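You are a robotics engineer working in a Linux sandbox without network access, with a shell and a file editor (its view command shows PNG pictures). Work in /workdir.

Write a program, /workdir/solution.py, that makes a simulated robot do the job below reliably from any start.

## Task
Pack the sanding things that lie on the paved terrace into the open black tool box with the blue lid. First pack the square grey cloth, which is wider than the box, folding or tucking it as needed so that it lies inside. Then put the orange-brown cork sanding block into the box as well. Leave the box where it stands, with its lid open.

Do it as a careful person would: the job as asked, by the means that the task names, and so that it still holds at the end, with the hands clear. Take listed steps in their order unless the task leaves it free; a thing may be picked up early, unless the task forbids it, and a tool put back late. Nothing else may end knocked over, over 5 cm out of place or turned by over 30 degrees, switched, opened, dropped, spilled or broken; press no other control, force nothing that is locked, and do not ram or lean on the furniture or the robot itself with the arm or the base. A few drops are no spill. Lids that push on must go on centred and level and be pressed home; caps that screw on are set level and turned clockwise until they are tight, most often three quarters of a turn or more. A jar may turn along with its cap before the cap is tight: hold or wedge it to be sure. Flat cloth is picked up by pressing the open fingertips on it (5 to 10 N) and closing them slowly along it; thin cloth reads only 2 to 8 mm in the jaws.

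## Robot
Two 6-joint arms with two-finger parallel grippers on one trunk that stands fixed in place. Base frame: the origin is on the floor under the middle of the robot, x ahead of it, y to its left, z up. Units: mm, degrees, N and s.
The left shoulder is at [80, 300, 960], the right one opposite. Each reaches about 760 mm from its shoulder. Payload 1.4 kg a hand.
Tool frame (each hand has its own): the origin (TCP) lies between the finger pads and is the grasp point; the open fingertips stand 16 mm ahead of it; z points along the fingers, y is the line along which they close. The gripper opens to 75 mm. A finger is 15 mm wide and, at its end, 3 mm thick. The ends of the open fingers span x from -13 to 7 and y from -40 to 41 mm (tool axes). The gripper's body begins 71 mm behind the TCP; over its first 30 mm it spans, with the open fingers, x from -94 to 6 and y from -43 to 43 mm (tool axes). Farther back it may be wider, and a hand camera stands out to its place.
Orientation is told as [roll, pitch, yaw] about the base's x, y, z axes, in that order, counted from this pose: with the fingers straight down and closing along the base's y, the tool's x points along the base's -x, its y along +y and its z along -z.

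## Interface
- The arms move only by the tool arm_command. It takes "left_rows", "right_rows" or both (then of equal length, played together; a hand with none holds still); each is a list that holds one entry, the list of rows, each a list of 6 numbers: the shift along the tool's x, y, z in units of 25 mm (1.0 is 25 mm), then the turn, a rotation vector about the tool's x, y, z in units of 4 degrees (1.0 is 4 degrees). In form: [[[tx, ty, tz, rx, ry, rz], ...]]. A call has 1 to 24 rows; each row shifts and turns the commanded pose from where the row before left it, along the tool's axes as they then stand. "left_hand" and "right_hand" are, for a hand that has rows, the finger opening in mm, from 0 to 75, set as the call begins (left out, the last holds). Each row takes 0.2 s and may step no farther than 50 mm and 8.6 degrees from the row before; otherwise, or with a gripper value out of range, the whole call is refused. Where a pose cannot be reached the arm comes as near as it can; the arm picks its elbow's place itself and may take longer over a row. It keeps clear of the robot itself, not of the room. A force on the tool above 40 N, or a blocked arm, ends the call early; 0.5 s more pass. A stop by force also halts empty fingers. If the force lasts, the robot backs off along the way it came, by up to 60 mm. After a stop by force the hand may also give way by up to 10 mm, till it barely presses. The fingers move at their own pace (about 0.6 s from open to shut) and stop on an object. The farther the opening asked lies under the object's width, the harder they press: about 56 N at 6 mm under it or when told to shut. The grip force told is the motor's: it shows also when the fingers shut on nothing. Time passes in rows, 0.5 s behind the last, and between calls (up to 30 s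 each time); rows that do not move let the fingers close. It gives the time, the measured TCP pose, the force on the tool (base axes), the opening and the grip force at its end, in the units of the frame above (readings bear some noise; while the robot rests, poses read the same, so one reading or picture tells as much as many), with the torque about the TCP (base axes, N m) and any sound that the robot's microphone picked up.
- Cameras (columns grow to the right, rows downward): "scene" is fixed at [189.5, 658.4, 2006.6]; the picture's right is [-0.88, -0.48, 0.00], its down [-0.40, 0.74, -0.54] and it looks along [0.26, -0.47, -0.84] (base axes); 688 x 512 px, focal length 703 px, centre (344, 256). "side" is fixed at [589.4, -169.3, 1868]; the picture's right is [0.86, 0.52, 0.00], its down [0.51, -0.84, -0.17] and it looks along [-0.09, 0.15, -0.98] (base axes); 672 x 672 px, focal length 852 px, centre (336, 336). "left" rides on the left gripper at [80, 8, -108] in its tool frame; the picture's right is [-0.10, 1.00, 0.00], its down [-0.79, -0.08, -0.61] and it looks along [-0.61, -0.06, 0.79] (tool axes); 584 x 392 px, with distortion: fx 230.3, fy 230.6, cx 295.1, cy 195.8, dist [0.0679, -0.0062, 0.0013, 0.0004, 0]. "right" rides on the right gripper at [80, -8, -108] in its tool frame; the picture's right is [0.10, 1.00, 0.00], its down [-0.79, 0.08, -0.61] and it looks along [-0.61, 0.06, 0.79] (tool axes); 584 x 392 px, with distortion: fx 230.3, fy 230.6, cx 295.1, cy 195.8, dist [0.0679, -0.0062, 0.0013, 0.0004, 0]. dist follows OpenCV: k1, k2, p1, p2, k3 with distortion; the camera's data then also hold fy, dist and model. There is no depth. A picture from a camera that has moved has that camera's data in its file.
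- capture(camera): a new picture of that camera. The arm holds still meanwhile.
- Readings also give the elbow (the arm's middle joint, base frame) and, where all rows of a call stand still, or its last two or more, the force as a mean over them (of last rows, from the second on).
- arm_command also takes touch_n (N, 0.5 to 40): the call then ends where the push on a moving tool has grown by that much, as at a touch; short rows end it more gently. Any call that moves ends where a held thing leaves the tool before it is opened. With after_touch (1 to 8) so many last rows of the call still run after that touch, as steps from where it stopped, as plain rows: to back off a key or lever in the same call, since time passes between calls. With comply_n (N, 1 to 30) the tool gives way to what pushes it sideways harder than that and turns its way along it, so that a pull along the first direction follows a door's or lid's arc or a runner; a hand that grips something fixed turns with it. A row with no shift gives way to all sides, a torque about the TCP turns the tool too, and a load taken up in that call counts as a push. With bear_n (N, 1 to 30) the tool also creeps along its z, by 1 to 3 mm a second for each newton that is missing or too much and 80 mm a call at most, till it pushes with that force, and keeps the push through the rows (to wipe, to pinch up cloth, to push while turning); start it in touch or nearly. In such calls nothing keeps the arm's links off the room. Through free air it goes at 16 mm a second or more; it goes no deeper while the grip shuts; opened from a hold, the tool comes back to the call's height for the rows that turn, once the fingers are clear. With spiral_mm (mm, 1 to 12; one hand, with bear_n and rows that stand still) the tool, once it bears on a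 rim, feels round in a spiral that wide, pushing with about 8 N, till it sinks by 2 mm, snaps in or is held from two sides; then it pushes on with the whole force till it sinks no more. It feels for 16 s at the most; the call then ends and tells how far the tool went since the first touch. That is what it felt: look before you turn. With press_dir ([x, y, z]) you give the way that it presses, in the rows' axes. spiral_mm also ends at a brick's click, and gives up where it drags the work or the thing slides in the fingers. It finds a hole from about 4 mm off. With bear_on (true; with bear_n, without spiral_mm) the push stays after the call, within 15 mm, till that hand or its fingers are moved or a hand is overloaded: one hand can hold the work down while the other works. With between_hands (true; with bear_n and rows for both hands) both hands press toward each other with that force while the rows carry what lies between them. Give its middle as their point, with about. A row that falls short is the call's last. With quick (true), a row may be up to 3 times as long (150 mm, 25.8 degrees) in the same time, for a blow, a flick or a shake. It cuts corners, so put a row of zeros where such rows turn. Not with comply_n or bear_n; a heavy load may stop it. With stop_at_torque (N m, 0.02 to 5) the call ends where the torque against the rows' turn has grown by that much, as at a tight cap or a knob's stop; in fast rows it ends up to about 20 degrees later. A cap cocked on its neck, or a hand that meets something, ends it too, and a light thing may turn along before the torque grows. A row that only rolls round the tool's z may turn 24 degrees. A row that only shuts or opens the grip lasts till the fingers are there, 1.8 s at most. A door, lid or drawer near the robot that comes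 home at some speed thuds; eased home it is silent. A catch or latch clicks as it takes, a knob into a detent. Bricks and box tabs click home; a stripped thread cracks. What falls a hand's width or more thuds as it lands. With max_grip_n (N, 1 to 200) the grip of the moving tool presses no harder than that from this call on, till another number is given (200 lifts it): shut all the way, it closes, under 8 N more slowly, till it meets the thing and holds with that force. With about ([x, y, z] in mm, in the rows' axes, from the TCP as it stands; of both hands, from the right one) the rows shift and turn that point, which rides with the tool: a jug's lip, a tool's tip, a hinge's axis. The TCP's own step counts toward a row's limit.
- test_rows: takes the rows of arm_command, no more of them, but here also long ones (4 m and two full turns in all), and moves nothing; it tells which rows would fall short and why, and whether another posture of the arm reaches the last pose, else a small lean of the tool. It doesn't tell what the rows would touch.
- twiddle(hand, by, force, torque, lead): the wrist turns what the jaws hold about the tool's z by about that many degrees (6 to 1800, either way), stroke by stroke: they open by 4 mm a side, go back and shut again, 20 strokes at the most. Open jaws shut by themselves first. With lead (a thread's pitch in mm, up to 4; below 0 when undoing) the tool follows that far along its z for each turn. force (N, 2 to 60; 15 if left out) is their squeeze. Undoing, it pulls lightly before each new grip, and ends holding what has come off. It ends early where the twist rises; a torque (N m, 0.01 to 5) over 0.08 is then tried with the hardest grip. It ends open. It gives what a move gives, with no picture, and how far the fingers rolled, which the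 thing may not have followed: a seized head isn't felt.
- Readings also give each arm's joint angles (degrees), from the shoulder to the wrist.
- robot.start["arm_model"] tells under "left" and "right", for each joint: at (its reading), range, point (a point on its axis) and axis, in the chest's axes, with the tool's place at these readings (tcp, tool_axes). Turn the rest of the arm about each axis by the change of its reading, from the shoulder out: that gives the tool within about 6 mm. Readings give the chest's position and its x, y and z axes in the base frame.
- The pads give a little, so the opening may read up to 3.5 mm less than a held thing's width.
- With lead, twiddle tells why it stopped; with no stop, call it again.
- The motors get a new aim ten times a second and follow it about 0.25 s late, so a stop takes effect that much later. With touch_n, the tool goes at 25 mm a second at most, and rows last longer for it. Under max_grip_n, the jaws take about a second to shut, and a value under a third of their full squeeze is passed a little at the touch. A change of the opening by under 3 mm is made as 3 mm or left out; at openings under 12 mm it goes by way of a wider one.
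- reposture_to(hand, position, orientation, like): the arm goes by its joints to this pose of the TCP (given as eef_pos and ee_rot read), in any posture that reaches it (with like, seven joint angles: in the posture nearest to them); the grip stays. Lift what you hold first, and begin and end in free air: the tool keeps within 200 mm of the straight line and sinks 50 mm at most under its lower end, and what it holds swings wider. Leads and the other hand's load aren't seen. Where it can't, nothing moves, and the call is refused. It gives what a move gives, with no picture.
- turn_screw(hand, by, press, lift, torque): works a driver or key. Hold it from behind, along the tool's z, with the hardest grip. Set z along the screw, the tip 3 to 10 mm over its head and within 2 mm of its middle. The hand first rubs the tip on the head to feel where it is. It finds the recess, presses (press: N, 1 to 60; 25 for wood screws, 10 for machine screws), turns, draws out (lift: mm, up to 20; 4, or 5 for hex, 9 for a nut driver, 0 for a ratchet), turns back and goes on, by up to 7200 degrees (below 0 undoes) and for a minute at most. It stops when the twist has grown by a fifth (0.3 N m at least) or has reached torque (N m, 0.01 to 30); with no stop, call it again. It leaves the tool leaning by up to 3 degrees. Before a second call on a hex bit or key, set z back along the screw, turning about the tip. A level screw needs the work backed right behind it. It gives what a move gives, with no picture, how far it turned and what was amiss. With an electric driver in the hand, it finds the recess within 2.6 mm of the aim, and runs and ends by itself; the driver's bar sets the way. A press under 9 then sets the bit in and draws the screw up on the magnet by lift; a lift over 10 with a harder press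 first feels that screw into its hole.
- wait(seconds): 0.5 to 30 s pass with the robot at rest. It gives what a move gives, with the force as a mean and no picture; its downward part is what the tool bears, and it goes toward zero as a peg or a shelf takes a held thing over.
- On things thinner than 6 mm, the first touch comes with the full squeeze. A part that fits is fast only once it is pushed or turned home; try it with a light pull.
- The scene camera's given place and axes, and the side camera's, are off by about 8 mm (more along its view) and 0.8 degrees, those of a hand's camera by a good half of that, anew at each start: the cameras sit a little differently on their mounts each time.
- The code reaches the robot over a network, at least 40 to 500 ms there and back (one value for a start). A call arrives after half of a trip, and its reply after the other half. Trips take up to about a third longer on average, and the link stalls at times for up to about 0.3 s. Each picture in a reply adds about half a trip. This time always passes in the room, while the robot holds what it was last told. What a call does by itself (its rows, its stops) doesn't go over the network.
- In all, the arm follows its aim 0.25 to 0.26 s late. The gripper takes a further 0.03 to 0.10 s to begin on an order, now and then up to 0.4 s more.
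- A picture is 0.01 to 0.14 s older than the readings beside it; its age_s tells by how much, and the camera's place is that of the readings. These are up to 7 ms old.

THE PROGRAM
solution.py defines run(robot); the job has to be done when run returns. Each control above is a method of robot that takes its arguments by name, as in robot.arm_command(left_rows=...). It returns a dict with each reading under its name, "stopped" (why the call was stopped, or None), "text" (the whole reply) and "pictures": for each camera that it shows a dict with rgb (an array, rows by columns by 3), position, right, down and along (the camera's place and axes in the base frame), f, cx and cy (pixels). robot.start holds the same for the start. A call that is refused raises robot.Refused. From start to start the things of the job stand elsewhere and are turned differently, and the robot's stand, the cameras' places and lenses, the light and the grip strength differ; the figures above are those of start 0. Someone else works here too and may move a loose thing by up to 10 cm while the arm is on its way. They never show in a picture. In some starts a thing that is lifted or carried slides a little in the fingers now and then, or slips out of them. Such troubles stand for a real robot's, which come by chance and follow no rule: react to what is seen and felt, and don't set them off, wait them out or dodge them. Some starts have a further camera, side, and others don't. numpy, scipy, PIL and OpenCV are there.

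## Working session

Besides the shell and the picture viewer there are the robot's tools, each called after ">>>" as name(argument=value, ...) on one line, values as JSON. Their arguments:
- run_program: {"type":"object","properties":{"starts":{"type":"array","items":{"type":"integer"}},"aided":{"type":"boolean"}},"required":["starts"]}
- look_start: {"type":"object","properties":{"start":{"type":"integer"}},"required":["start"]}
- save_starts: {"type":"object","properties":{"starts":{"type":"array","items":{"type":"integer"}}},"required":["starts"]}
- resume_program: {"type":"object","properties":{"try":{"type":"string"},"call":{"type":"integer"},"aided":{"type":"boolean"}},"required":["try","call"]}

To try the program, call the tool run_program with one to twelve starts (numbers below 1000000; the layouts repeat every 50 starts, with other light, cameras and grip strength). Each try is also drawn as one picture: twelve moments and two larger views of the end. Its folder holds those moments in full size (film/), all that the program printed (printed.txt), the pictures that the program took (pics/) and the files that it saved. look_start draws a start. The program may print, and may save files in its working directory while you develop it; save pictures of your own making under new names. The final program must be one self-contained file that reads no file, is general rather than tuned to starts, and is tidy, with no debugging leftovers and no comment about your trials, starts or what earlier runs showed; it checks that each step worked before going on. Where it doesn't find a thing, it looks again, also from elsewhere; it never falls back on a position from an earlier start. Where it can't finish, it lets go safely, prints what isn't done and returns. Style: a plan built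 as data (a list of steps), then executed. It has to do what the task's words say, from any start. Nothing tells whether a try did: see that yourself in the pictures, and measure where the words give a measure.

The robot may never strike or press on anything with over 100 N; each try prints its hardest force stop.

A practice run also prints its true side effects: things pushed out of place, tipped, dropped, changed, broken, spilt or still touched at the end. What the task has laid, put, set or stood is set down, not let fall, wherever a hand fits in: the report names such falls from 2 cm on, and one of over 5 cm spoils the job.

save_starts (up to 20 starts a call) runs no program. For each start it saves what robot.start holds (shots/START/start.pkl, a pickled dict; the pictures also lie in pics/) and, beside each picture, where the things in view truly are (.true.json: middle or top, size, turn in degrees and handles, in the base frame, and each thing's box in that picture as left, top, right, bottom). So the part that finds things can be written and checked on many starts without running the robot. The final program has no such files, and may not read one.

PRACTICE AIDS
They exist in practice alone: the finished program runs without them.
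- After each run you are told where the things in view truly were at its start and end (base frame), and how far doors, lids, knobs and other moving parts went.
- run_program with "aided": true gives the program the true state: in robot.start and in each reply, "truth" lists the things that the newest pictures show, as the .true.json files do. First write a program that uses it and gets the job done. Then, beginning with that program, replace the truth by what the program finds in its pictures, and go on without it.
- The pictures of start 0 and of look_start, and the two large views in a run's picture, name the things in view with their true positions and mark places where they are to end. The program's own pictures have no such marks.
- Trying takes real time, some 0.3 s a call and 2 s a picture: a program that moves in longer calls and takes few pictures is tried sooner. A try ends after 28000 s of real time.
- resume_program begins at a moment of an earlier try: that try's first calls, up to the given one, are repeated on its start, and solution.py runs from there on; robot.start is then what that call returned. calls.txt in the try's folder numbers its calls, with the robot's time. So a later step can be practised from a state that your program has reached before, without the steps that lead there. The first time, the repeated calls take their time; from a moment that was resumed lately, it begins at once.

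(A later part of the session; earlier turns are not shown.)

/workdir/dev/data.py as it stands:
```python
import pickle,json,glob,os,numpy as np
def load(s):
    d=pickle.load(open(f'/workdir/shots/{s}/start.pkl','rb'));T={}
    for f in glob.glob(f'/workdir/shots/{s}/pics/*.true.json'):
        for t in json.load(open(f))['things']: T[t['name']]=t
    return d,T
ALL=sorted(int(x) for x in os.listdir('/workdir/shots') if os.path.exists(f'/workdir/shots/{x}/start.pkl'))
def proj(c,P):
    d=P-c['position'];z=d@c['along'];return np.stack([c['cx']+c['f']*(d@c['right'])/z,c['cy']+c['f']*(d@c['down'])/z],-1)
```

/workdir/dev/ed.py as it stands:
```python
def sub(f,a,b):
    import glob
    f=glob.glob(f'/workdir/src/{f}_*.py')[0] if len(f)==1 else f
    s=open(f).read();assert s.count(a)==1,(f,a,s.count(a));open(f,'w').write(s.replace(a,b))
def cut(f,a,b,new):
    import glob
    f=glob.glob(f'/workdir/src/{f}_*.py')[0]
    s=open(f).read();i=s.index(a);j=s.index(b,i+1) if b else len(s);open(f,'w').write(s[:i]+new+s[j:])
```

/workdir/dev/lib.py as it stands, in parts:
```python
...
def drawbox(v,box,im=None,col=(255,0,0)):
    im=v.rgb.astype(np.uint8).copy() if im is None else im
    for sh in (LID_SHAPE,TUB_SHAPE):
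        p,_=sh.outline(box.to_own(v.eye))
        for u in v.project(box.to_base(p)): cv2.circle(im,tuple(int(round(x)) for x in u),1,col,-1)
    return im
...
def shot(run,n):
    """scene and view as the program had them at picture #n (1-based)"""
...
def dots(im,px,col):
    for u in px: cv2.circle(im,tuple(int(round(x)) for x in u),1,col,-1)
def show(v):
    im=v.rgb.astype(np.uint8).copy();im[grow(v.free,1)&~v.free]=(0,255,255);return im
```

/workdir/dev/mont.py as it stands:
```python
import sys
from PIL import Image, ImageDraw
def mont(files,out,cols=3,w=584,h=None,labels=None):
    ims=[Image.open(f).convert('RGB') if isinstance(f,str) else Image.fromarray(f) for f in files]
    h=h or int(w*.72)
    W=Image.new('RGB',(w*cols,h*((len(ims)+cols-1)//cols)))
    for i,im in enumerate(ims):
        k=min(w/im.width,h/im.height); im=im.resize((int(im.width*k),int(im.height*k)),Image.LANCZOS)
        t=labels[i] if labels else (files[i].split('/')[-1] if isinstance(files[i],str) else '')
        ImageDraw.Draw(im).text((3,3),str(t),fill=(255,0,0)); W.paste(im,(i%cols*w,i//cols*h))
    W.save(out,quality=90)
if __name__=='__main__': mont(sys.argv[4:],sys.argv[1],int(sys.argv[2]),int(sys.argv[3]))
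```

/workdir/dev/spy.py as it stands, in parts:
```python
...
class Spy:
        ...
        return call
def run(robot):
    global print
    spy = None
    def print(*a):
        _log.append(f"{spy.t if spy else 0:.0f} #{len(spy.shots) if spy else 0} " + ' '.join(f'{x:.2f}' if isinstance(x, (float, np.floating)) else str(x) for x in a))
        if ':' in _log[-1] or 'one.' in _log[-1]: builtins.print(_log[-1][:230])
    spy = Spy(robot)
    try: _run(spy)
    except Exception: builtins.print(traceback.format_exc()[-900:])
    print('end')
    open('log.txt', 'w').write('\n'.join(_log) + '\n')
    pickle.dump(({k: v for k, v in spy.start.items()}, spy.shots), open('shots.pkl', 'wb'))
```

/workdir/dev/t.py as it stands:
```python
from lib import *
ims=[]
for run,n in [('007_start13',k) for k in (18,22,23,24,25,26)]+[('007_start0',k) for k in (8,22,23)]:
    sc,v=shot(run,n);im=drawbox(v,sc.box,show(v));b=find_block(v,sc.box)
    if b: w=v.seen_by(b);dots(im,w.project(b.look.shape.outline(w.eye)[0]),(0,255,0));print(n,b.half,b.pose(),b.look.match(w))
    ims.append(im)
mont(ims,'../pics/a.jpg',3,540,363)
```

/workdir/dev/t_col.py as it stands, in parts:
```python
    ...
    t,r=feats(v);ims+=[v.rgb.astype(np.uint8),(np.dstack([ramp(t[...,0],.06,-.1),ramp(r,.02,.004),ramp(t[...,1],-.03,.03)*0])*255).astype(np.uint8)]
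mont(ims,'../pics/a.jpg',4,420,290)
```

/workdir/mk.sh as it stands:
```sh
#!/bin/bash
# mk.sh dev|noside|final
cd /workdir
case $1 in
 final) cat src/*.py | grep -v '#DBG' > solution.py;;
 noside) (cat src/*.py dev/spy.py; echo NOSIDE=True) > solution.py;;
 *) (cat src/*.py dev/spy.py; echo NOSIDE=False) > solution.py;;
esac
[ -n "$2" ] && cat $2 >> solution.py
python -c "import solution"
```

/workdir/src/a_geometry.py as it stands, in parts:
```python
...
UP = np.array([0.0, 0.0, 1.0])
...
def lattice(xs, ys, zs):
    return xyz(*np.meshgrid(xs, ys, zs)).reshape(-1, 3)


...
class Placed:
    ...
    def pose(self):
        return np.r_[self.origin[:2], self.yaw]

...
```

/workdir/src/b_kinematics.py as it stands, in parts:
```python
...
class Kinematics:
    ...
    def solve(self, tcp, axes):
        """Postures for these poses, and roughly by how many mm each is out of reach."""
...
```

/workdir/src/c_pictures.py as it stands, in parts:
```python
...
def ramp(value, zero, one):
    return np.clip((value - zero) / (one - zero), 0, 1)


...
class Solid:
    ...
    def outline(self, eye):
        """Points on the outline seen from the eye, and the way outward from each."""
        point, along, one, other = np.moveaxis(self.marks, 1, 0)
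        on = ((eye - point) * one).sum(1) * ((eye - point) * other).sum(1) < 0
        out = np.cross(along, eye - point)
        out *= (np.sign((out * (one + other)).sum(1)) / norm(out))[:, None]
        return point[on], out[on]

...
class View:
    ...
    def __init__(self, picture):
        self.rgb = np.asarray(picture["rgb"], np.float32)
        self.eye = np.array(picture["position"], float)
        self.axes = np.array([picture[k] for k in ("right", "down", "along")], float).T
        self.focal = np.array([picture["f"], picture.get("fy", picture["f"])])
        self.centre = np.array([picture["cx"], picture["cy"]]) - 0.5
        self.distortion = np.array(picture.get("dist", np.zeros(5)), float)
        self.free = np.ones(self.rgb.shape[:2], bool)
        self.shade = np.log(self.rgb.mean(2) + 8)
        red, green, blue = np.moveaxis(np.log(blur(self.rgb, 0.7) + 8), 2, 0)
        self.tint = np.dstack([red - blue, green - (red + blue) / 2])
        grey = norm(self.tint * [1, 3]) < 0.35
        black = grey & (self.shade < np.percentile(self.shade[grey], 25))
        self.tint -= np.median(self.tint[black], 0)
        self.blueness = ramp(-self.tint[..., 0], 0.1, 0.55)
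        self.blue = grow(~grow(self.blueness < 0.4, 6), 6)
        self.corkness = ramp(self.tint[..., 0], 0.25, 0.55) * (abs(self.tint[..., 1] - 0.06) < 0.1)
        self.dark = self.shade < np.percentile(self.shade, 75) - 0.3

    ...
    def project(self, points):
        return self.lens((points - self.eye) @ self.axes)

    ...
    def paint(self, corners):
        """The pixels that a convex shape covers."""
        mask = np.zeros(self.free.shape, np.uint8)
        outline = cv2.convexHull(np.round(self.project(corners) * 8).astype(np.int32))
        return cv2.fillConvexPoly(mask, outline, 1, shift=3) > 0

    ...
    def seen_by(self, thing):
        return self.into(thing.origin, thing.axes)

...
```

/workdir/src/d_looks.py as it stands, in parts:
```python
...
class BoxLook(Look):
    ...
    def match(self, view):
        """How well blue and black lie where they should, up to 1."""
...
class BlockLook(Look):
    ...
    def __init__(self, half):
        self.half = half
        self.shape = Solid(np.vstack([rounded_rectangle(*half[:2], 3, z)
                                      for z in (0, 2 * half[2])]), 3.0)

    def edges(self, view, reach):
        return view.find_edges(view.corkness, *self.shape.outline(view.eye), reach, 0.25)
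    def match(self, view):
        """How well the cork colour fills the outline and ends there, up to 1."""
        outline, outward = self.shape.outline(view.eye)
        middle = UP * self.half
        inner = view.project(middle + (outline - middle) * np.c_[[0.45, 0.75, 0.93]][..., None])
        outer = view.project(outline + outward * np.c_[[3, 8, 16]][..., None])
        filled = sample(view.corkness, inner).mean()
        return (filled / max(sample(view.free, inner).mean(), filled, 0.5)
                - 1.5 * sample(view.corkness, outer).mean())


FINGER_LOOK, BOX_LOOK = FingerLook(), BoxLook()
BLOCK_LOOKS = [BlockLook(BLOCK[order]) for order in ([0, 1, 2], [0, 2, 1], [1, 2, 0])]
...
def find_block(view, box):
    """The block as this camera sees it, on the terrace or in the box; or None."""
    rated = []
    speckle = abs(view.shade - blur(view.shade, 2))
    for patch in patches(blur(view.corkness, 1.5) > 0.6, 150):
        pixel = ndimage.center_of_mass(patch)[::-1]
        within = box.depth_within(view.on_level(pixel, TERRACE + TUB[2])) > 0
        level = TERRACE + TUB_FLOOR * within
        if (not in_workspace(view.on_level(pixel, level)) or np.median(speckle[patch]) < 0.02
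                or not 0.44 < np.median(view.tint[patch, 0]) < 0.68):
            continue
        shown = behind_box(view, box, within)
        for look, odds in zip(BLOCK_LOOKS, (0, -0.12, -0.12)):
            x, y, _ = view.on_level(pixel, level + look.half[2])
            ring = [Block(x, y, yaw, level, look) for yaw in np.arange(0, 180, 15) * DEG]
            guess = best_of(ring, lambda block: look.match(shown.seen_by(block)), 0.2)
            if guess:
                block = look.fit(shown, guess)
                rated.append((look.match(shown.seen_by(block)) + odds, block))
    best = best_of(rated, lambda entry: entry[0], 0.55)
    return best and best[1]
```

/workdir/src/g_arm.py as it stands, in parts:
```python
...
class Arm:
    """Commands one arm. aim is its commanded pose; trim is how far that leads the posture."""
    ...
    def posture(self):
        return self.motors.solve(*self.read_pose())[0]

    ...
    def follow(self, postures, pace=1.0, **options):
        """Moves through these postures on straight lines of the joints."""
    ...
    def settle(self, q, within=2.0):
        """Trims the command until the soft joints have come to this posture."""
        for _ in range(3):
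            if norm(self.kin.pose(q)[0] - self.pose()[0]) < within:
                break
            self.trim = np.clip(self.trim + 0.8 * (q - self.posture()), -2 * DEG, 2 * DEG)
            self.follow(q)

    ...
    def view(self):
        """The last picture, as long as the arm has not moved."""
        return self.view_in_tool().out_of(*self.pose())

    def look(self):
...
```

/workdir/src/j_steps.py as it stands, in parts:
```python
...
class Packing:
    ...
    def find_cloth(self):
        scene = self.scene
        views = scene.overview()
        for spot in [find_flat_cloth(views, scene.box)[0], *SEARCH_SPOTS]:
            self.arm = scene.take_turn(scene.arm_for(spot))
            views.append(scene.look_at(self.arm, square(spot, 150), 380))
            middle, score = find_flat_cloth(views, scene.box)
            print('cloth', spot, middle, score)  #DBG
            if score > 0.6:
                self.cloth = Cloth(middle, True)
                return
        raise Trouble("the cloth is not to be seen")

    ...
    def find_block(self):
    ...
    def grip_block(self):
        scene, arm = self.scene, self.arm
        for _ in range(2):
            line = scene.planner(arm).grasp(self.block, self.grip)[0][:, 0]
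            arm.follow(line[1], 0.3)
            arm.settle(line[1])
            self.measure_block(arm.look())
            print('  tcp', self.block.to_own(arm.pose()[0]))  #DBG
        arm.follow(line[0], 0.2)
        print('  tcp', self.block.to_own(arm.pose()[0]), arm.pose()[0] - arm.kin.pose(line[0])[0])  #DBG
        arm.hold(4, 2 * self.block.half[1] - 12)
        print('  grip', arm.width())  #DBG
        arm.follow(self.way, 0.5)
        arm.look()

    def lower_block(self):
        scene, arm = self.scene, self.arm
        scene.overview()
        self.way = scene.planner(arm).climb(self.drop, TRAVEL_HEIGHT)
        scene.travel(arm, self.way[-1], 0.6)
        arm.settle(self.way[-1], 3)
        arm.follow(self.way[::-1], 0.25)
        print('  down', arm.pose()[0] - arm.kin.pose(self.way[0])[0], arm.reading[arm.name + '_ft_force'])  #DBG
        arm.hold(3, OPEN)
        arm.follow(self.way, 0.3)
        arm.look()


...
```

View /workdir/pics/a.jpg

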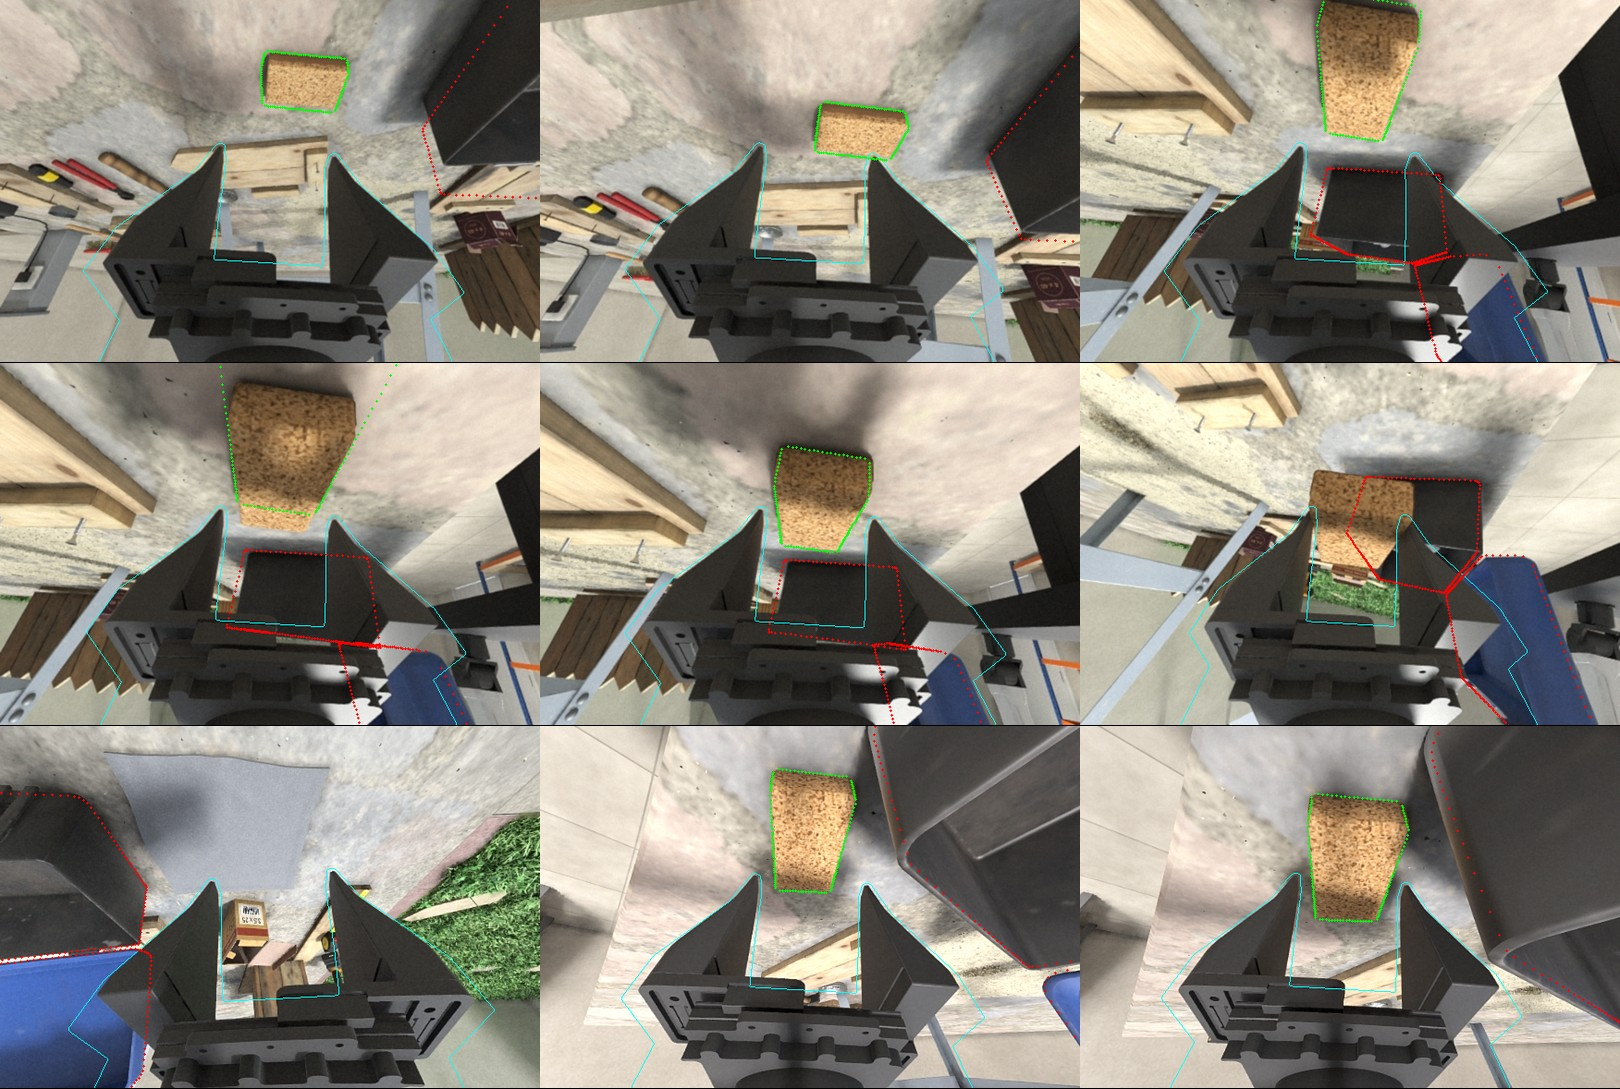

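```bash
cd /workdir/dev; python - <<'E'
from ed import *
sub('c',"ramp(self.tint[..., 0], 0.25, 0.55)","ramp(self.tint[..., 0], 0.27, 0.46)")
cut('d','''        """How well the cork colour fills''','FINGER_LOOK, BOX','''        """How well the cork colour fills the outline and ends there, up to 1."""
        inner = view.paint(self.shape.corners) & view.free
        around = view.paint(self.surroundings) & view.free & ~inner
        return view.corkness[inner].sum() / (inner.sum() + view.corkness[around].sum() + 30)


''')
sub('d','''                                      for z in (0, 2 * half[2])]), 3.0)
''','''                                      for z in (0, 2 * half[2])]), 3.0)
        self.surroundings = lattice(*np.outer(half + 16, [-1, 1])) + UP * half
''')
sub('d',"1.5) > 0.6, 150)","1.5) > 0.75, 150)")
sub('d',"0.44 < np.median","0.42 < np.median")
sub('j','''        arm.follow(line[0], 0.2)
''','''        arm.follow(line[0], 0.2)
        arm.settle(line[0], 3)
''')
sub('j','''        arm.follow(self.way[::-1], 0.25)
''','''        arm.follow(self.way[::-1], 0.25)
        arm.settle(self.way[0], 3)
''')
sub('j',"score > 0.6","score > 0.45")
sub('spy.py',"def run(robot):",'''_play, _moves = Arm.play, []
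def play(self, poses, *a, **k):
    qs = np.array([self.motors.solve(*p)[0] for p in [self.aim] + poses]); q0 = self.posture()
    _play(self, poses, *a, **k)
    if 'bear_n' not in k: _moves.append((self.name, self.robot.step, qs, q0, self.posture()))
Arm.play = play
def run(robot):''')
sub('spy.py',"    print('end')\n","    print('end'); pickle.dump(_moves, open('moves.pkl', 'wb'))\n")
E
python t.py; ../mk.sh
```

```text
18 [55. 31. 15.] [ 514.6 -391.4    1.4] 0.70305626753176
22 [55. 31. 15.] [ 547.4 -375.6    1.4] 0.7969127649827099
23 [55. 31. 15.] [ 555.3 -371.1    1.3] 0.8745022640556339
24 [55. 31. 15.] [ 555.9 -368.8    1.3] 0.9128398917098567
25 [55. 31. 15.] [ 555.  -369.     1.3] 0.8770941464452727
26 [55. 31. 15.] [ 710.8 -140.8    2.6] 0.5337659787138441
22 [55. 31. 15.] [ 542.9 -266.7    2.2] 0.9011859700471041
23 [55. 31. 15.] [ 542.9 -268.5    2.2] 0.9277624669250836
```

>>> run_program(starts=[1,2,3,5,8,17,24,26,29,42], aided=true)

```text
start 1: the program ran to its end; ended at 144 s after 78 calls; force stops 0; side effects: none; picture: runs/008_start1/film.png
truly, at the start (base frame, mm): rag middle [459.0, 389.0, 803.0], its own corners [[597.0, 524.0, 803.0], [333.0, 528.0, 804.0], [326.0, 261.0, 803.0], [590.0, 258.0, 804.0]], 100% lying open; tool box middle [506.0, 25.0, 861.0], turned -89.0 degrees; sanding block middle [479.0, -335.0, 815.0], turned -15.0 degrees; started screw middle [620.0, -353.0, 845.0], turned -90.0 degrees; brown screw box left flap middle [648.0, 414.0, 910.0], turned to 6.0 degrees (shut 0.0, open 110.0); short batten middle [663.0, -353.0, 827.0], turned 0.0 degrees; pointed picket middle [619.0, -516.0, 809.0], turned -90.0 degrees; brown screw box lock tab middle [703.0, 363.0, 912.0], turned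 to 22.0 degrees (shut -89.0, open 110.0); started screw middle [708.0, -353.0, 845.0], turned -90.0 degrees; brown screw box middle [713.0, 392.0, 854.0], turned -18.0 degrees; wood chip middle [727.0, 303.0, 801.0], turned -40.0 degrees; pointed picket middle [708.0, -516.0, 809.0], turned -90.0 degrees; brown screw box lid middle [738.0, 470.0, 913.0], turned to 177.2 degrees (shut 0.0, open 170.0); brown screw box right flap middle [778.0, 370.0, 912.0], turned to 14.0 degrees (shut 0.0, open 110.0); wood chip middle [619.0, 617.0, 801.0], turned 25.0 degrees; tool box lid middle [681.0, 27.0, 1017.0], turned to 105.0 degrees (shut 0.0, open 105.0)
truly, at the end (base frame, mm): rag middle [496.0, 129.0, 834.0], its own corners [[495.0, 68.0, 811.0], [509.0, 141.0, 806.0], [463.0, 181.0, 809.0], [455.0, 84.0, 807.0]], 24% lying open; tool box middle [506.0, 25.0, 861.0], turned -89.0 degrees; sanding block middle [485.0, -68.0, 819.0], turned 1.0 degrees
truly, parts that move: brown screw box left flap turns from 0 (shut) to 110 (open) degrees: 6 at the start, 6 to 6 on the way, 6 at the end; brown screw box lock tab turns from -89 (shut) to 110 (open) degrees: 22 at the start, 22 to 22 on the way, 22 at the end; brown screw box lid turns from 0 (shut) to 170 (open) degrees: 177.2 at the start, 177.2 to 177.2 on the way, 177.2 at the end; brown screw box right flap turns from 0 (shut) to 110 (open) degrees: 14 at the start, 14 to 14 on the way, 14 at the end; tool box lid turns from 0 (shut) to 105 (open) degrees: 105 at the start, 105 to 105 on the way, 105 at the end; tape hook slides from 0 (shut) to 56 (open) mm: 56 at the start, 56 to 56 on the way, 56 at the end; outer tape length slides from 0 (shut) to 56 (open) mm: 56 at the start, 56 to 56 on the way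, 56 at the end; middle tape length slides from 0 (shut) to 56 (open) mm: 56 at the start, 56 to 56 on the way, 56 at the end

start 2: the program ran to its end; ended at 167 s after 84 calls; force stops 0; side effects: sanding block is still touched; picture: runs/008_start2/film.png
truly, at the start (base frame, mm): rag middle [609.0, 339.0, 803.0], its own corners [[747.0, 474.0, 803.0], [483.0, 478.0, 804.0], [476.0, 211.0, 803.0], [740.0, 208.0, 804.0]], 100% lying open; tool box middle [622.0, -54.0, 861.0], turned 97.0 degrees; sanding block middle [507.0, -351.0, 815.0], turned -116.0 degrees; tool box lid middle [449.0, -75.0, 1017.0], turned to 105.0 degrees (shut 0.0, open 105.0); started screw middle [770.0, -403.0, 845.0], turned -90.0 degrees; brown screw box left flap middle [798.0, 364.0, 910.0], turned to 6.0 degrees (shut 0.0, open 110.0); pointed picket middle [769.0, -566.0, 809.0], turned -90.0 degrees; short batten middle [813.0, -403.0, 827.0], turned 0.0 degrees
truly, at the end (base frame, mm): rag middle [624.0, 44.0, 834.0], its own corners [[629.0, -33.0, 811.0], [682.0, 81.0, 810.0], [576.0, 53.0, 807.0], [552.0, 1.0, 808.0]], 29% lying open; tool box middle [622.0, -54.0, 861.0], turned 97.0 degrees; sanding block middle [675.0, -263.0, 934.0], turned -169.0 degrees; started screw middle [770.0, -403.0, 845.0], turned -90.0 degrees; short batten middle [813.0, -403.0, 827.0], turned 0.0 degrees; started screw middle [858.0, -403.0, 845.0], turned -90.0 degrees; tool box lid middle [449.0, -75.0, 1017.0], turned to 105.0 degrees (shut 0.0, open 105.0); pointed picket middle [769.0, -566.0, 809.0], turned -90.0 degrees; pointed picket middle [858.0, -566.0, 809.0], turned -90.0 degrees; short batten middle [959.0, -521.0, 809.0], turned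 -88.0 degrees; wood chip middle [1021.0, -50.0, 801.0], turned -90.0 degrees
truly, parts that move: tool box lid turns from 0 (shut) to 105 (open) degrees: 105 at the start, 105 to 105 on the way, 105 at the end; brown screw box left flap turns from 0 (shut) to 110 (open) degrees: 6 at the start, 6 to 6 on the way, 6 at the end; brown screw box lock tab turns from -89 (shut) to 110 (open) degrees: 22 at the start, 22 to 22 on the way, 22 at the end; brown screw box lid turns from 0 (shut) to 170 (open) degrees: 177.2 at the start, 177.2 to 177.2 on the way, 177.2 at the end; brown screw box right flap turns from 0 (shut) to 110 (open) degrees: 14 at the start, 14 to 14 on the way, 14 at the end; tape hook slides from 0 (shut) to 56 (open) mm: 56 at the start, 56 to 56 on the way, 56 at the end; outer tape length slides from 0 (shut) to 56 (open) mm: 56 at the start, 56 to 56 on the way, 56 at the end; middle tape length slides from 0 (shut) to 56 (open) mm: 56 at the start, 56 to 56 on the way, 56 at the end
166 #28 : [[1.0, 0.0, 0.0], [0.0, 1.0, 0.0], [0.0, 0.0, 1.0]]
stops so far: 1
stopped in row 17 (right hand): the arm was blocked; the commanded pose is now the measured one
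167 #28 lower the block: the right arm stopped: stopped in row 17 (right hand): the arm was blocked; the commanded pose is now the measured one

start 3: the program ran to its end; ended at 152 s after 86 calls; force stops 0; side effects: none; picture: runs/008_start3/film.png
truly, at the start (base frame, mm): rag middle [509.0, 389.0, 803.0], its own corners [[647.0, 524.0, 803.0], [383.0, 528.0, 804.0], [376.0, 261.0, 803.0], [640.0, 258.0, 804.0]], 100% lying open; tool box middle [483.0, 21.0, 861.0], turned -71.0 degrees; sanding block middle [379.0, -290.0, 815.0], turned 63.0 degrees; started screw middle [670.0, -353.0, 845.0], turned -90.0 degrees; wood chip middle [678.0, 254.0, 801.0], turned 10.0 degrees; short batten middle [713.0, -353.0, 827.0], turned 0.0 degrees; brown screw box left flap middle [698.0, 414.0, 910.0], turned to 6.0 degrees (shut 0.0, open 110.0); pointed picket middle [669.0, -516.0, 809.0], turned -90.0 degrees; tool box lid middle [648.0, 79.0, 1017.0], turned to 105.0 degrees (shut 0.0, open 105.0); started screw middle [758.0, -353.0, 845.0], turned -90.0 degrees; brown screw box lock tab middle [753.0, 363.0, 912.0], turned to 22.0 degrees (shut -89.0, open 110.0); brown screw box middle [763.0, 392.0, 854.0], turned -18.0 degrees; wood chip middle [777.0, 303.0, 801.0], turned -40.0 degrees; pointed picket middle [758.0, -516.0, 809.0], turned -90.0 degrees; brown screw box lid middle [788.0, 470.0, 913.0], turned to 177.2 degrees (shut 0.0, open 170.0); brown screw box right flap middle [828.0, 370.0, 912.0], turned to 14.0 degrees (shut 0.0, open 110.0)
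truly, at the end (base frame, mm): rag middle [452.0, 102.0, 828.0], its own corners [[541.0, 92.0, 807.0], [440.0, 186.0, 808.0], [385.0, 122.0, 810.0], [424.0, 39.0, 807.0]], 31% lying open; tool box middle [483.0, 21.0, 861.0], turned -71.0 degrees; sanding block middle [519.0, -23.0, 819.0], turned 112.0 degrees
truly, parts that move: brown screw box left flap turns from 0 (shut) to 110 (open) degrees: 6 at the start, 6 to 6 on the way, 6 at the end; tool box lid turns from 0 (shut) to 105 (open) degrees: 105 at the start, 105 to 105 on the way, 105 at the end; brown screw box lock tab turns from -89 (shut) to 110 (open) degrees: 22 at the start, 22 to 22 on the way, 22 at the end; brown screw box lid turns from 0 (shut) to 170 (open) degrees: 177.2 at the start, 177.2 to 177.2 on the way, 177.2 at the end; brown screw box right flap turns from 0 (shut) to 110 (open) degrees: 14 at the start, 14 to 14 on the way, 14 at the end; tape hook slides from 0 (shut) to 56 (open) mm: 56 at the start, 56 to 56 on the way, 56 at the end; outer tape length slides from 0 (shut) to 56 (open) mm: 56 at the start, 56 to 56 on the way, 56 at the end

start 5: the program ran to its end; ended at 180 s after 81 calls; force stops 0; side effects: none; picture: runs/008_start5/film.png
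truly, at the start (base frame, mm): rag middle [559.0, 339.0, 803.0], its own corners [[697.0, 474.0, 803.0], [433.0, 478.0, 804.0], [426.0, 211.0, 803.0], [690.0, 208.0, 804.0]], 100% lying open; tool box middle [505.0, -42.0, 861.0], turned -99.0 degrees; sanding block middle [624.0, -333.0, 815.0], turned 81.0 degrees; started screw middle [720.0, -403.0, 845.0], turned -90.0 degrees; brown screw box left flap middle [748.0, 364.0, 910.0], turned to 6.0 degrees (shut 0.0, open 110.0); short batten middle [763.0, -403.0, 827.0], turned 0.0 degrees; tool box lid middle [678.0, -69.0, 1017.0], turned to 105.0 degrees (shut 0.0, open 105.0); brown screw box lock tab middle [803.0, 313.0, 912.0], turned to 22.0 degrees (shut -89.0, open 110.0); pointed picket middle [719.0, -566.0, 809.0], turned -90.0 degrees; brown screw box middle [813.0, 342.0, 854.0], turned -18.0 degrees; started screw middle [808.0, -403.0, 845.0], turned -90.0 degrees; wood chip middle [719.0, 567.0, 801.0], turned 25.0 degrees; wood chip middle [827.0, 253.0, 801.0], turned -40.0 degrees
truly, at the end (base frame, mm): rag middle [514.0, 45.0, 831.0], its own corners [[495.0, -10.0, 807.0], [507.0, 103.0, 809.0], [450.0, 98.0, 808.0], [493.0, 42.0, 807.0]], 24% lying open; tool box middle [507.0, -42.0, 861.0], turned -98.0 degrees; sanding block middle [630.0, -335.0, 815.0], turned 79.0 degrees
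truly, parts that move: brown screw box left flap turns from 0 (shut) to 110 (open) degrees: 6 at the start, 6 to 6 on the way, 6 at the end; tool box lid turns from 0 (shut) to 105 (open) degrees: 105 at the start, 105 to 105 on the way, 105 at the end; brown screw box lock tab turns from -89 (shut) to 110 (open) degrees: 22 at the start, 22 to 22 on the way, 22 at the end; brown screw box lid turns from 0 (shut) to 170 (open) degrees: 177.2 at the start, 177.2 to 177.2 on the way, 177.2 at the end; brown screw box right flap turns from 0 (shut) to 110 (open) degrees: 14 at the start, 14 to 14 on the way, 14 at the end; tape hook slides from 0 (shut) to 56 (open) mm: 56 at the start, 56 to 56 on the way, 56 at the end; outer tape length slides from 0 (shut) to 56 (open) mm: 56 at the start, 56 to 56 on the way, 56 at the end; middle tape length slides from 0 (shut) to 56 (open) mm: 56 at the start, 56 to 56 on the way, 56 at the end

start 8: the program ran to its end; ended at 139 s after 60 calls; force stops 0; side effects: none; picture: runs/008_start8/film.png
truly, at the start (base frame, mm): rag middle [609.0, 439.0, 803.0], its own corners [[747.0, 574.0, 803.0], [483.0, 578.0, 804.0], [476.0, 311.0, 803.0], [740.0, 308.0, 804.0]], 100% lying open; tool box middle [571.0, 44.0, 861.0], turned 85.0 degrees; sanding block middle [549.0, -260.0, 815.0], turned -51.0 degrees; tool box lid middle [397.0, 59.0, 1017.0], turned to 105.0 degrees (shut 0.0, open 105.0); pointed picket middle [769.0, -466.0, 809.0], turned -90.0 degrees; short batten middle [813.0, -303.0, 827.0], turned 0.0 degrees
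truly, at the end (base frame, mm): rag middle [565.0, 134.0, 837.0], its own corners [[552.0, 219.0, 807.0], [563.0, 84.0, 810.0], [543.0, 84.0, 812.0], [605.0, 213.0, 808.0]], 28% lying open; tool box middle [571.0, 44.0, 861.0], turned 85.0 degrees; sanding block middle [549.0, -260.0, 815.0], turned -51.0 degrees; started screw middle [770.0, -303.0, 845.0], turned -90.0 degrees; short batten middle [813.0, -303.0, 827.0], turned 0.0 degrees; pointed picket middle [769.0, -466.0, 809.0], turned -90.0 degrees; tool box lid middle [397.0, 59.0, 1017.0], turned to 105.0 degrees (shut 0.0, open 105.0); pointed picket middle [858.0, -466.0, 809.0], turned -90.0 degrees
truly, parts that move: tool box lid turns from 0 (shut) to 105 (open) degrees: 105 at the start, 105 to 105 on the way, 105 at the end; brown screw box left flap turns from 0 (shut) to 110 (open) degrees: 6 at the start, 6 to 6 on the way, 6 at the end; brown screw box lock tab turns from -89 (shut) to 110 (open) degrees: 22 at the start, 22 to 22 on the way, 22 at the end; brown screw box lid turns from 0 (shut) to 170 (open) degrees: 177.2 at the start, 177.2 to 177.2 on the way, 177.2 at the end; brown screw box right flap turns from 0 (shut) to 110 (open) degrees: 14 at the start, 14 to 14 on the way, 14 at the end; tape hook slides from 0 (shut) to 56 (open) mm: 56 at the start, 56 to 56 on the way, 56 at the end; outer tape length slides from 0 (shut) to 56 (open) mm: 56 at the start, 56 to 56 on the way, 56 at the end
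139 #22 reach for the block: the sanding block is no longer where it was

start 17: the program ran to its end; ended at 117 s after 61 calls; force stops 0; side effects: none; picture: runs/008_start17/film.png
truly, at the start (base frame, mm): rag middle [559.0, 439.0, 803.0], its own corners [[697.0, 574.0, 803.0], [433.0, 578.0, 804.0], [426.0, 311.0, 803.0], [690.0, 308.0, 804.0]], 100% lying open; tool box middle [570.0, 70.0, 861.0], turned -90.0 degrees; sanding block middle [582.0, -202.0, 815.0], turned 94.0 degrees; wood chip middle [728.0, 304.0, 801.0], turned 10.0 degrees; pointed picket middle [719.0, -466.0, 809.0], turned -90.0 degrees; short batten middle [763.0, -303.0, 827.0], turned 0.0 degrees; brown screw box lock tab middle [803.0, 413.0, 912.0], turned to 22.0 degrees (shut -89.0, open 110.0); tool box lid middle [745.0, 70.0, 1017.0], turned to 105.0 degrees (shut 0.0, open 105.0); brown screw box middle [813.0, 442.0, 854.0], turned -18.0 degrees; pointed picket middle [808.0, -466.0, 809.0], turned -90.0 degrees
truly, at the end (base frame, mm): rag middle [565.0, 171.0, 833.0], its own corners [[615.0, 72.0, 807.0], [571.0, 203.0, 809.0], [506.0, 206.0, 807.0], [534.0, 104.0, 808.0]], 23% lying open; tool box middle [570.0, 70.0, 861.0], turned -90.0 degrees; sanding block middle [527.0, -212.0, 815.0], turned 90.0 degrees; short batten middle [763.0, -303.0, 827.0], turned 0.0 degrees; started screw middle [808.0, -303.0, 845.0], turned -90.0 degrees; pointed picket middle [719.0, -466.0, 809.0], turned -90.0 degrees; tool box lid middle [745.0, 70.0, 1017.0], turned to 105.0 degrees (shut 0.0, open 105.0); pointed picket middle [808.0, -466.0, 809.0], turned -90.0 degrees; short batten middle [909.0, -421.0, 809.0], turned -88.0 degrees
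truly, parts that move: brown screw box lock tab turns from -89 (shut) to 110 (open) degrees: 22 at the start, 22 to 22 on the way, 22 at the end; tool box lid turns from 0 (shut) to 105 (open) degrees: 105 at the start, 105 to 105 on the way, 105 at the end; brown screw box left flap turns from 0 (shut) to 110 (open) degrees: 6 at the start, 6 to 6 on the way, 6 at the end; brown screw box lid turns from 0 (shut) to 170 (open) degrees: 177.2 at the start, 177.2 to 177.2 on the way, 177.2 at the end; brown screw box right flap turns from 0 (shut) to 110 (open) degrees: 14 at the start, 14 to 14 on the way, 14 at the end; tape hook slides from 0 (shut) to 56 (open) mm: 56 at the start, 56 to 56 on the way, 56 at the end; outer tape length slides from 0 (shut) to 56 (open) mm: 56 at the start, 56 to 56 on the way, 56 at the end; inner tape length slides from 0 (shut) to 56 (open) mm: 56 at the start, 56 to 56 on the way, 56 at the end
117 #22 reach for the block: the sanding block has been moved

start 24: the program ran to its end; ended at 136 s after 61 calls; force stops 0; side effects: none; picture: runs/008_start24/film.png
truly, at the start (base frame, mm): rag middle [559.0, 389.0, 803.0], its own corners [[697.0, 524.0, 803.0], [433.0, 528.0, 804.0], [426.0, 261.0, 803.0], [690.0, 258.0, 804.0]], 100% lying open; tool box middle [542.0, 29.0, 861.0], turned 100.0 degrees; sanding block middle [595.0, -263.0, 815.0], turned -60.0 degrees; tool box lid middle [370.0, -1.0, 1017.0], turned to 105.0 degrees (shut 0.0, open 105.0); wood chip middle [728.0, 254.0, 801.0], turned 10.0 degrees; brown screw box left flap middle [748.0, 414.0, 910.0], turned to 6.0 degrees (shut 0.0, open 110.0); short batten middle [763.0, -353.0, 827.0], turned 0.0 degrees; pointed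 picket middle [719.0, -516.0, 809.0], turned -90.0 degrees; brown screw box lock tab middle [803.0, 363.0, 912.0], turned to 22.0 degrees (shut -89.0, open 110.0); brown screw box middle [813.0, 392.0, 854.0], turned -18.0 degrees; wood chip middle [827.0, 303.0, 801.0], turned -40.0 degrees
truly, at the end (base frame, mm): rag middle [541.0, 136.0, 830.0], its own corners [[627.0, 74.0, 808.0], [589.0, 136.0, 806.0], [468.0, 159.0, 807.0], [463.0, 138.0, 825.0]], 28% lying open; tool box middle [542.0, 29.0, 861.0], turned 100.0 degrees; sanding block middle [595.0, -263.0, 815.0], turned -60.0 degrees; started screw middle [720.0, -353.0, 845.0], turned -90.0 degrees; short batten middle [763.0, -353.0, 827.0], turned 0.0 degrees; pointed picket middle [719.0, -516.0, 809.0], turned -90.0 degrees; tool box lid middle [370.0, -1.0, 1017.0], turned to 105.0 degrees (shut 0.0, open 105.0); pointed picket middle [808.0, -516.0, 809.0], turned -90.0 degrees; short batten middle [909.0, -471.0, 809.0], turned -88.0 degrees
truly, parts that move: tool box lid turns from 0 (shut) to 105 (open) degrees: 105 at the start, 105 to 105 on the way, 105 at the end; brown screw box left flap turns from 0 (shut) to 110 (open) degrees: 6 at the start, 6 to 6 on the way, 6 at the end; brown screw box lock tab turns from -89 (shut) to 110 (open) degrees: 22 at the start, 22 to 22 on the way, 22 at the end; brown screw box lid turns from 0 (shut) to 170 (open) degrees: 177.2 at the start, 177.2 to 177.2 on the way, 177.2 at the end; brown screw box right flap turns from 0 (shut) to 110 (open) degrees: 14 at the start, 14 to 14 on the way, 14 at the end; tape hook slides from 0 (shut) to 56 (open) mm: 56 at the start, 56 to 56 on the way, 56 at the end; outer tape length slides from 0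 (shut) to 56 (open) mm: 56 at the start, 56 to 56 on the way, 56 at the end; middle tape length slides from 0 (shut) to 56 (open) mm: 56 at the start, 56 to 56 on the way, 56 at the end
136 #22 reach for the block: the sanding block is no longer where it was

start 26: the program ran to its end; ended at 141 s after 63 calls; force stops 0; side effects: none; picture: runs/008_start26/film.png
truly, at the start (base frame, mm): rag middle [609.0, 389.0, 803.0], its own corners [[747.0, 524.0, 803.0], [483.0, 528.0, 804.0], [476.0, 261.0, 803.0], [740.0, 258.0, 804.0]], 100% lying open; tool box middle [604.0, -111.0, 861.0], turned 0.0 degrees; sanding block middle [506.0, -346.0, 815.0], turned -180.0 degrees; tool box lid middle [604.0, 64.0, 1017.0], turned to 105.0 degrees (shut 0.0, open 105.0); brown screw box left flap middle [798.0, 414.0, 910.0], turned to 6.0 degrees (shut 0.0, open 110.0); short batten middle [813.0, -353.0, 827.0], turned 0.0 degrees; pointed picket middle [769.0, -516.0, 809.0], turned -90.0 degrees
truly, at the end (base frame, mm): rag middle [614.0, -118.0, 828.0], its own corners [[722.0, -119.0, 808.0], [620.0, -58.0, 807.0], [611.0, -100.0, 807.0], [606.0, -182.0, 807.0]], 26% lying open; tool box middle [604.0, -111.0, 861.0], turned 0.0 degrees; sanding block middle [506.0, -346.0, 815.0], turned -180.0 degrees; started screw middle [770.0, -353.0, 845.0], turned -90.0 degrees; pointed picket middle [769.0, -516.0, 809.0], turned -90.0 degrees; short batten middle [813.0, -353.0, 827.0], turned 0.0 degrees; started screw middle [858.0, -353.0, 845.0], turned -90.0 degrees
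truly, parts that move: tool box lid turns from 0 (shut) to 105 (open) degrees: 105 at the start, 105 to 105 on the way, 105 at the end; brown screw box left flap turns from 0 (shut) to 110 (open) degrees: 6 at the start, 6 to 6 on the way, 6 at the end; brown screw box lock tab turns from -89 (shut) to 110 (open) degrees: 22 at the start, 22 to 22 on the way, 22 at the end; brown screw box lid turns from 0 (shut) to 170 (open) degrees: 177.2 at the start, 177.2 to 177.2 on the way, 177.2 at the end; brown screw box right flap turns from 0 (shut) to 110 (open) degrees: 14 at the start, 14 to 14 on the way, 14 at the end; tape hook slides from 0 (shut) to 56 (open) mm: 56 at the start, 56 to 56 on the way, 56 at the end
140 #24 reach for the block: the sanding block is no longer where it was

start 29: the program ran to its end; ended at 176 s after 85 calls; force stops 0; side effects: none; picture: runs/008_start29/film.png
truly, at the start (base frame, mm): rag middle [459.0, 389.0, 803.0], its own corners [[597.0, 524.0, 803.0], [333.0, 528.0, 804.0], [326.0, 261.0, 803.0], [590.0, 258.0, 804.0]], 100% lying open; tool box middle [500.0, 13.0, 861.0], turned 92.0 degrees; sanding block middle [336.0, -298.0, 815.0], turned -43.0 degrees; started screw middle [620.0, -353.0, 845.0], turned -90.0 degrees; short batten middle [663.0, -353.0, 827.0], turned 0.0 degrees; brown screw box left flap middle [648.0, 414.0, 910.0], turned to 6.0 degrees (shut 0.0, open 110.0); pointed picket middle [619.0, -516.0, 809.0], turned -90.0 degrees; brown screw box lock tab middle [703.0, 363.0, 912.0], turned to 22.0 degrees (shut -89.0, open 110.0); started screw middle [708.0, -353.0, 845.0], turned -90.0 degrees; tool box lid middle [325.0, 7.0, 1017.0], turned to 105.0 degrees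 (shut 0.0, open 105.0); brown screw box middle [713.0, 392.0, 854.0], turned -18.0 degrees; wood chip middle [727.0, 303.0, 801.0], turned -40.0 degrees; pointed picket middle [708.0, -516.0, 809.0], turned -90.0 degrees; brown screw box lid middle [738.0, 470.0, 913.0], turned to 177.2 degrees (shut 0.0, open 170.0); brown screw box right flap middle [778.0, 370.0, 912.0], turned to 14.0 degrees (shut 0.0, open 110.0); wood chip middle [619.0, 617.0, 801.0], turned 25.0 degrees
truly, at the end (base frame, mm): rag middle [509.0, 116.0, 825.0], its own corners [[459.0, 31.0, 807.0], [525.0, 82.0, 806.0], [476.0, 147.0, 814.0], [464.0, 94.0, 807.0]], 27% lying open; tool box middle [500.0, 13.0, 861.0], turned 92.0 degrees; sanding block middle [524.0, -102.0, 819.0], turned 96.0 degrees
truly, parts that move: brown screw box left flap turns from 0 (shut) to 110 (open) degrees: 6 at the start, 6 to 6 on the way, 6 at the end; brown screw box lock tab turns from -89 (shut) to 110 (open) degrees: 22 at the start, 22 to 22 on the way, 22 at the end; tool box lid turns from 0 (shut) to 105 (open) degrees: 105 at the start, 105 to 105 on the way, 105 at the end; brown screw box lid turns from 0 (shut) to 170 (open) degrees: 177.2 at the start, 177.2 to 177.2 on the way, 177.2 at the end; brown screw box right flap turns from 0 (shut) to 110 (open) degrees: 14 at the start, 14 to 14 on the way, 14 at the end; tape hook slides from 0 (shut) to 56 (open) mm: 56 at the start, 56 to 56 on the way, 56 at the end; outer tape length slides from 0 (shut) to 56 (open) mm: 56 at the start, 56 to 56 on the way, 56 at the end; middle tape length slides from 0 (shut) to 56 (open) mm: 56 at the start, 56 to 56 on the way, 56 at the end

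start 42: the program ran to its end; ended at 182 s after 83 calls; force stops 0; side effects: none; picture: runs/008_start42/film.png
truly, at the start (base frame, mm): rag middle [609.0, 389.0, 803.0], its own corners [[747.0, 524.0, 803.0], [483.0, 528.0, 804.0], [476.0, 261.0, 803.0], [740.0, 258.0, 804.0]], 100% lying open; tool box middle [608.0, 25.0, 861.0], turned 73.0 degrees; sanding block middle [517.0, -295.0, 815.0], turned -46.0 degrees; tool box lid middle [441.0, 75.0, 1017.0], turned to 105.0 degrees (shut 0.0, open 105.0); short batten middle [813.0, -353.0, 827.0], turned 0.0 degrees; pointed picket middle [769.0, -516.0, 809.0], turned -90.0 degrees
truly, at the end (base frame, mm): rag middle [620.0, 132.0, 830.0], its own corners [[570.0, 101.0, 817.0], [641.0, 104.0, 807.0], [597.0, 151.0, 807.0], [574.0, 82.0, 807.0]], 22% lying open; tool box middle [608.0, 25.0, 861.0], turned 73.0 degrees; sanding block middle [594.0, -98.0, 819.0], turned 68.0 degrees
truly, parts that move: tool box lid turns from 0 (shut) to 105 (open) degrees: 105 at the start, 105 to 105 on the way, 105 at the end; brown screw box left flap turns from 0 (shut) to 110 (open) degrees: 6 at the start, 6 to 6 on the way, 6 at the end; brown screw box lock tab turns from -89 (shut) to 110 (open) degrees: 22 at the start, 22 to 22 on the way, 22 at the end; brown screw box lid turns from 0 (shut) to 170 (open) degrees: 177.2 at the start, 177.2 to 177.2 on the way, 177.2 at the end; brown screw box right flap turns from 0 (shut) to 110 (open) degrees: 14 at the start, 14 to 14 on the way, 14 at the end; tape hook slides from 0 (shut) to 56 (open) mm: 56 at the start, 56 to 56 on the way, 56 at the end; outer tape length slides from 0 (shut) to 56 (open) mm: 56 at the start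, 56 to 56 on the way, 56 at the end
```

```bash
cd /workdir; for s in 2 5; do grep -v 'TRUE rag' runs/008_start$s/log.txt | grep -v 'look\|pinch' | tail -n +8| cut -c1-130; echo; done; grep -h 'cloth \[' runs/008*/log.txt | awk '{print $NF}' | xargs; cd dev; cat > t.py <<'E'
from lib import *
ims=[]
for a in sys.argv[1:]:
  r,s,ns=a.split(':')
  for n in map(int,ns.split(',')):
    sc,v=shot(f'{int(r):03d}_start{s}',n);im=drawbox(v,sc.box,show(v));b=find_block(v,sc.box)
    if b: w=v.seen_by(b);dots(im,w.project(b.look.shape.outline(w.eye)[0]),(0,255,0));print(n,b.half,b.pose(),round(b.look.match(w),2))
    cv2.putText(im,f'{s}#{n}',(5,20),0,.7,(255,0,0),2);ims.append(im)
mont(ims,'../pics/a.jpg',3,480,322)
E
rm ../pics/a.jpg; python t.py 8:8:22 8:24:22 8:26:24 8:5:24,25 8:2:26
```

```text
133 #22 plan [    0.     -1.    140.     -5.8    -2.  -1600.    384.1    20.1     1.1     4.8     0. ] 8515.15 -0.45
142 #23 block True [ 496.1 -354.7   63. ] [-2.2  1.   1.9 -0.2 -0.3 -0.1]
144 #24 block True [ 496.1 -354.7   63.2] [-2.4  0.7  2.1 -0.2 -0.2  0.2]
144 #24   tcp [-11.7   5.   71.1]
146 #25 block True [ 496.2 -354.3   63.2] [-1.6 -0.1  1.3 -0.1 -0.2  0.2]
146 #25   tcp [-12.3   6.1  69.8]
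147 #25   tcp [-7.5 -0.4 40.9] [-0.7 -1.6  1.4]
149 #25       TRUE sanding block [ 511. -353.  815. -117.] 
149 #25   grip 62.00
152 #25       TRUE sanding block [ 501. -360.  966. -101.] 
159 #28       TRUE sanding block [ 630. -294. 1020. -164.] 
160 #28       TRUE sanding block [ 623. -258.  989. -166.] 
161 #28       TRUE sanding block [ 624. -253.  985. -166.] 
162 #28       TRUE sanding block [ 625. -253.  988. -166.] 
166 #28       TRUE sanding block [ 675. -263.  934. -169.] 
166 #28 : [[1.0, 0.0, 0.0], [0.0, 1.0, 0.0], [0.0, 0.0, 1.0]]
stops so far: 1
stopped in row 17 (right hand): the arm was blocked; the commanded pose is now the measured one
167 #28 lower the block: the right arm stopped: stopped in row 17 (right hand): the arm was blocked; the commanded pose is now the
167 #28 end

125 #21 plan [   0.     2.5   60.    -4.9   -2.   636.4 -229.2   41.5   -1.4   -0.6    1.3] 3797.97 11.40
134 #22 block True [ 626.1 -322.6   82.4] [ 4.1 -0.2 -2.2  0.3  0.1 -0.2]
140 #23 block True [ 626.8 -321.5   82.4] [ 0.4  0.1 -0.8  0.  -0.  -0. ]
140 #23   tcp [ 7.7  6.4 61.2]
142 #24 block True [ 626.5 -323.7   82.5] [ 0.3 -0.1 -0.7  0.   0.2  0. ]
142 #24   tcp [10.6  6.5 62.5]
149 #24   tcp [17.6  0.6 49.7] [-0.5  1.3 19. ]
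150 #24       TRUE tool box [507. -42. 861. -98.] 
150 #24       TRUE sanding block [ 627. -334.  815.   80.] 
150 #24   grip 50.00
155 #24       TRUE sanding block [ 630. -335.  815.   79.] 
169 #27   down [-1.3  0.1 -0.8] [-3.1, -0.6, 1.8]
180 #28 end

0.79 0.67 0.63 0.61 0.74 0.63 0.73 0.73 0.52 0.46 0.67 0.75 0.64 0.73 0.66 0.62 0.73 0.68 0.75 0.72
24 [55. 31. 15.] [ 626.5 -323.8    1.4] 0.96
25 [55. 31. 15.] [ 634.  -330.1    1.4] 0.91
```

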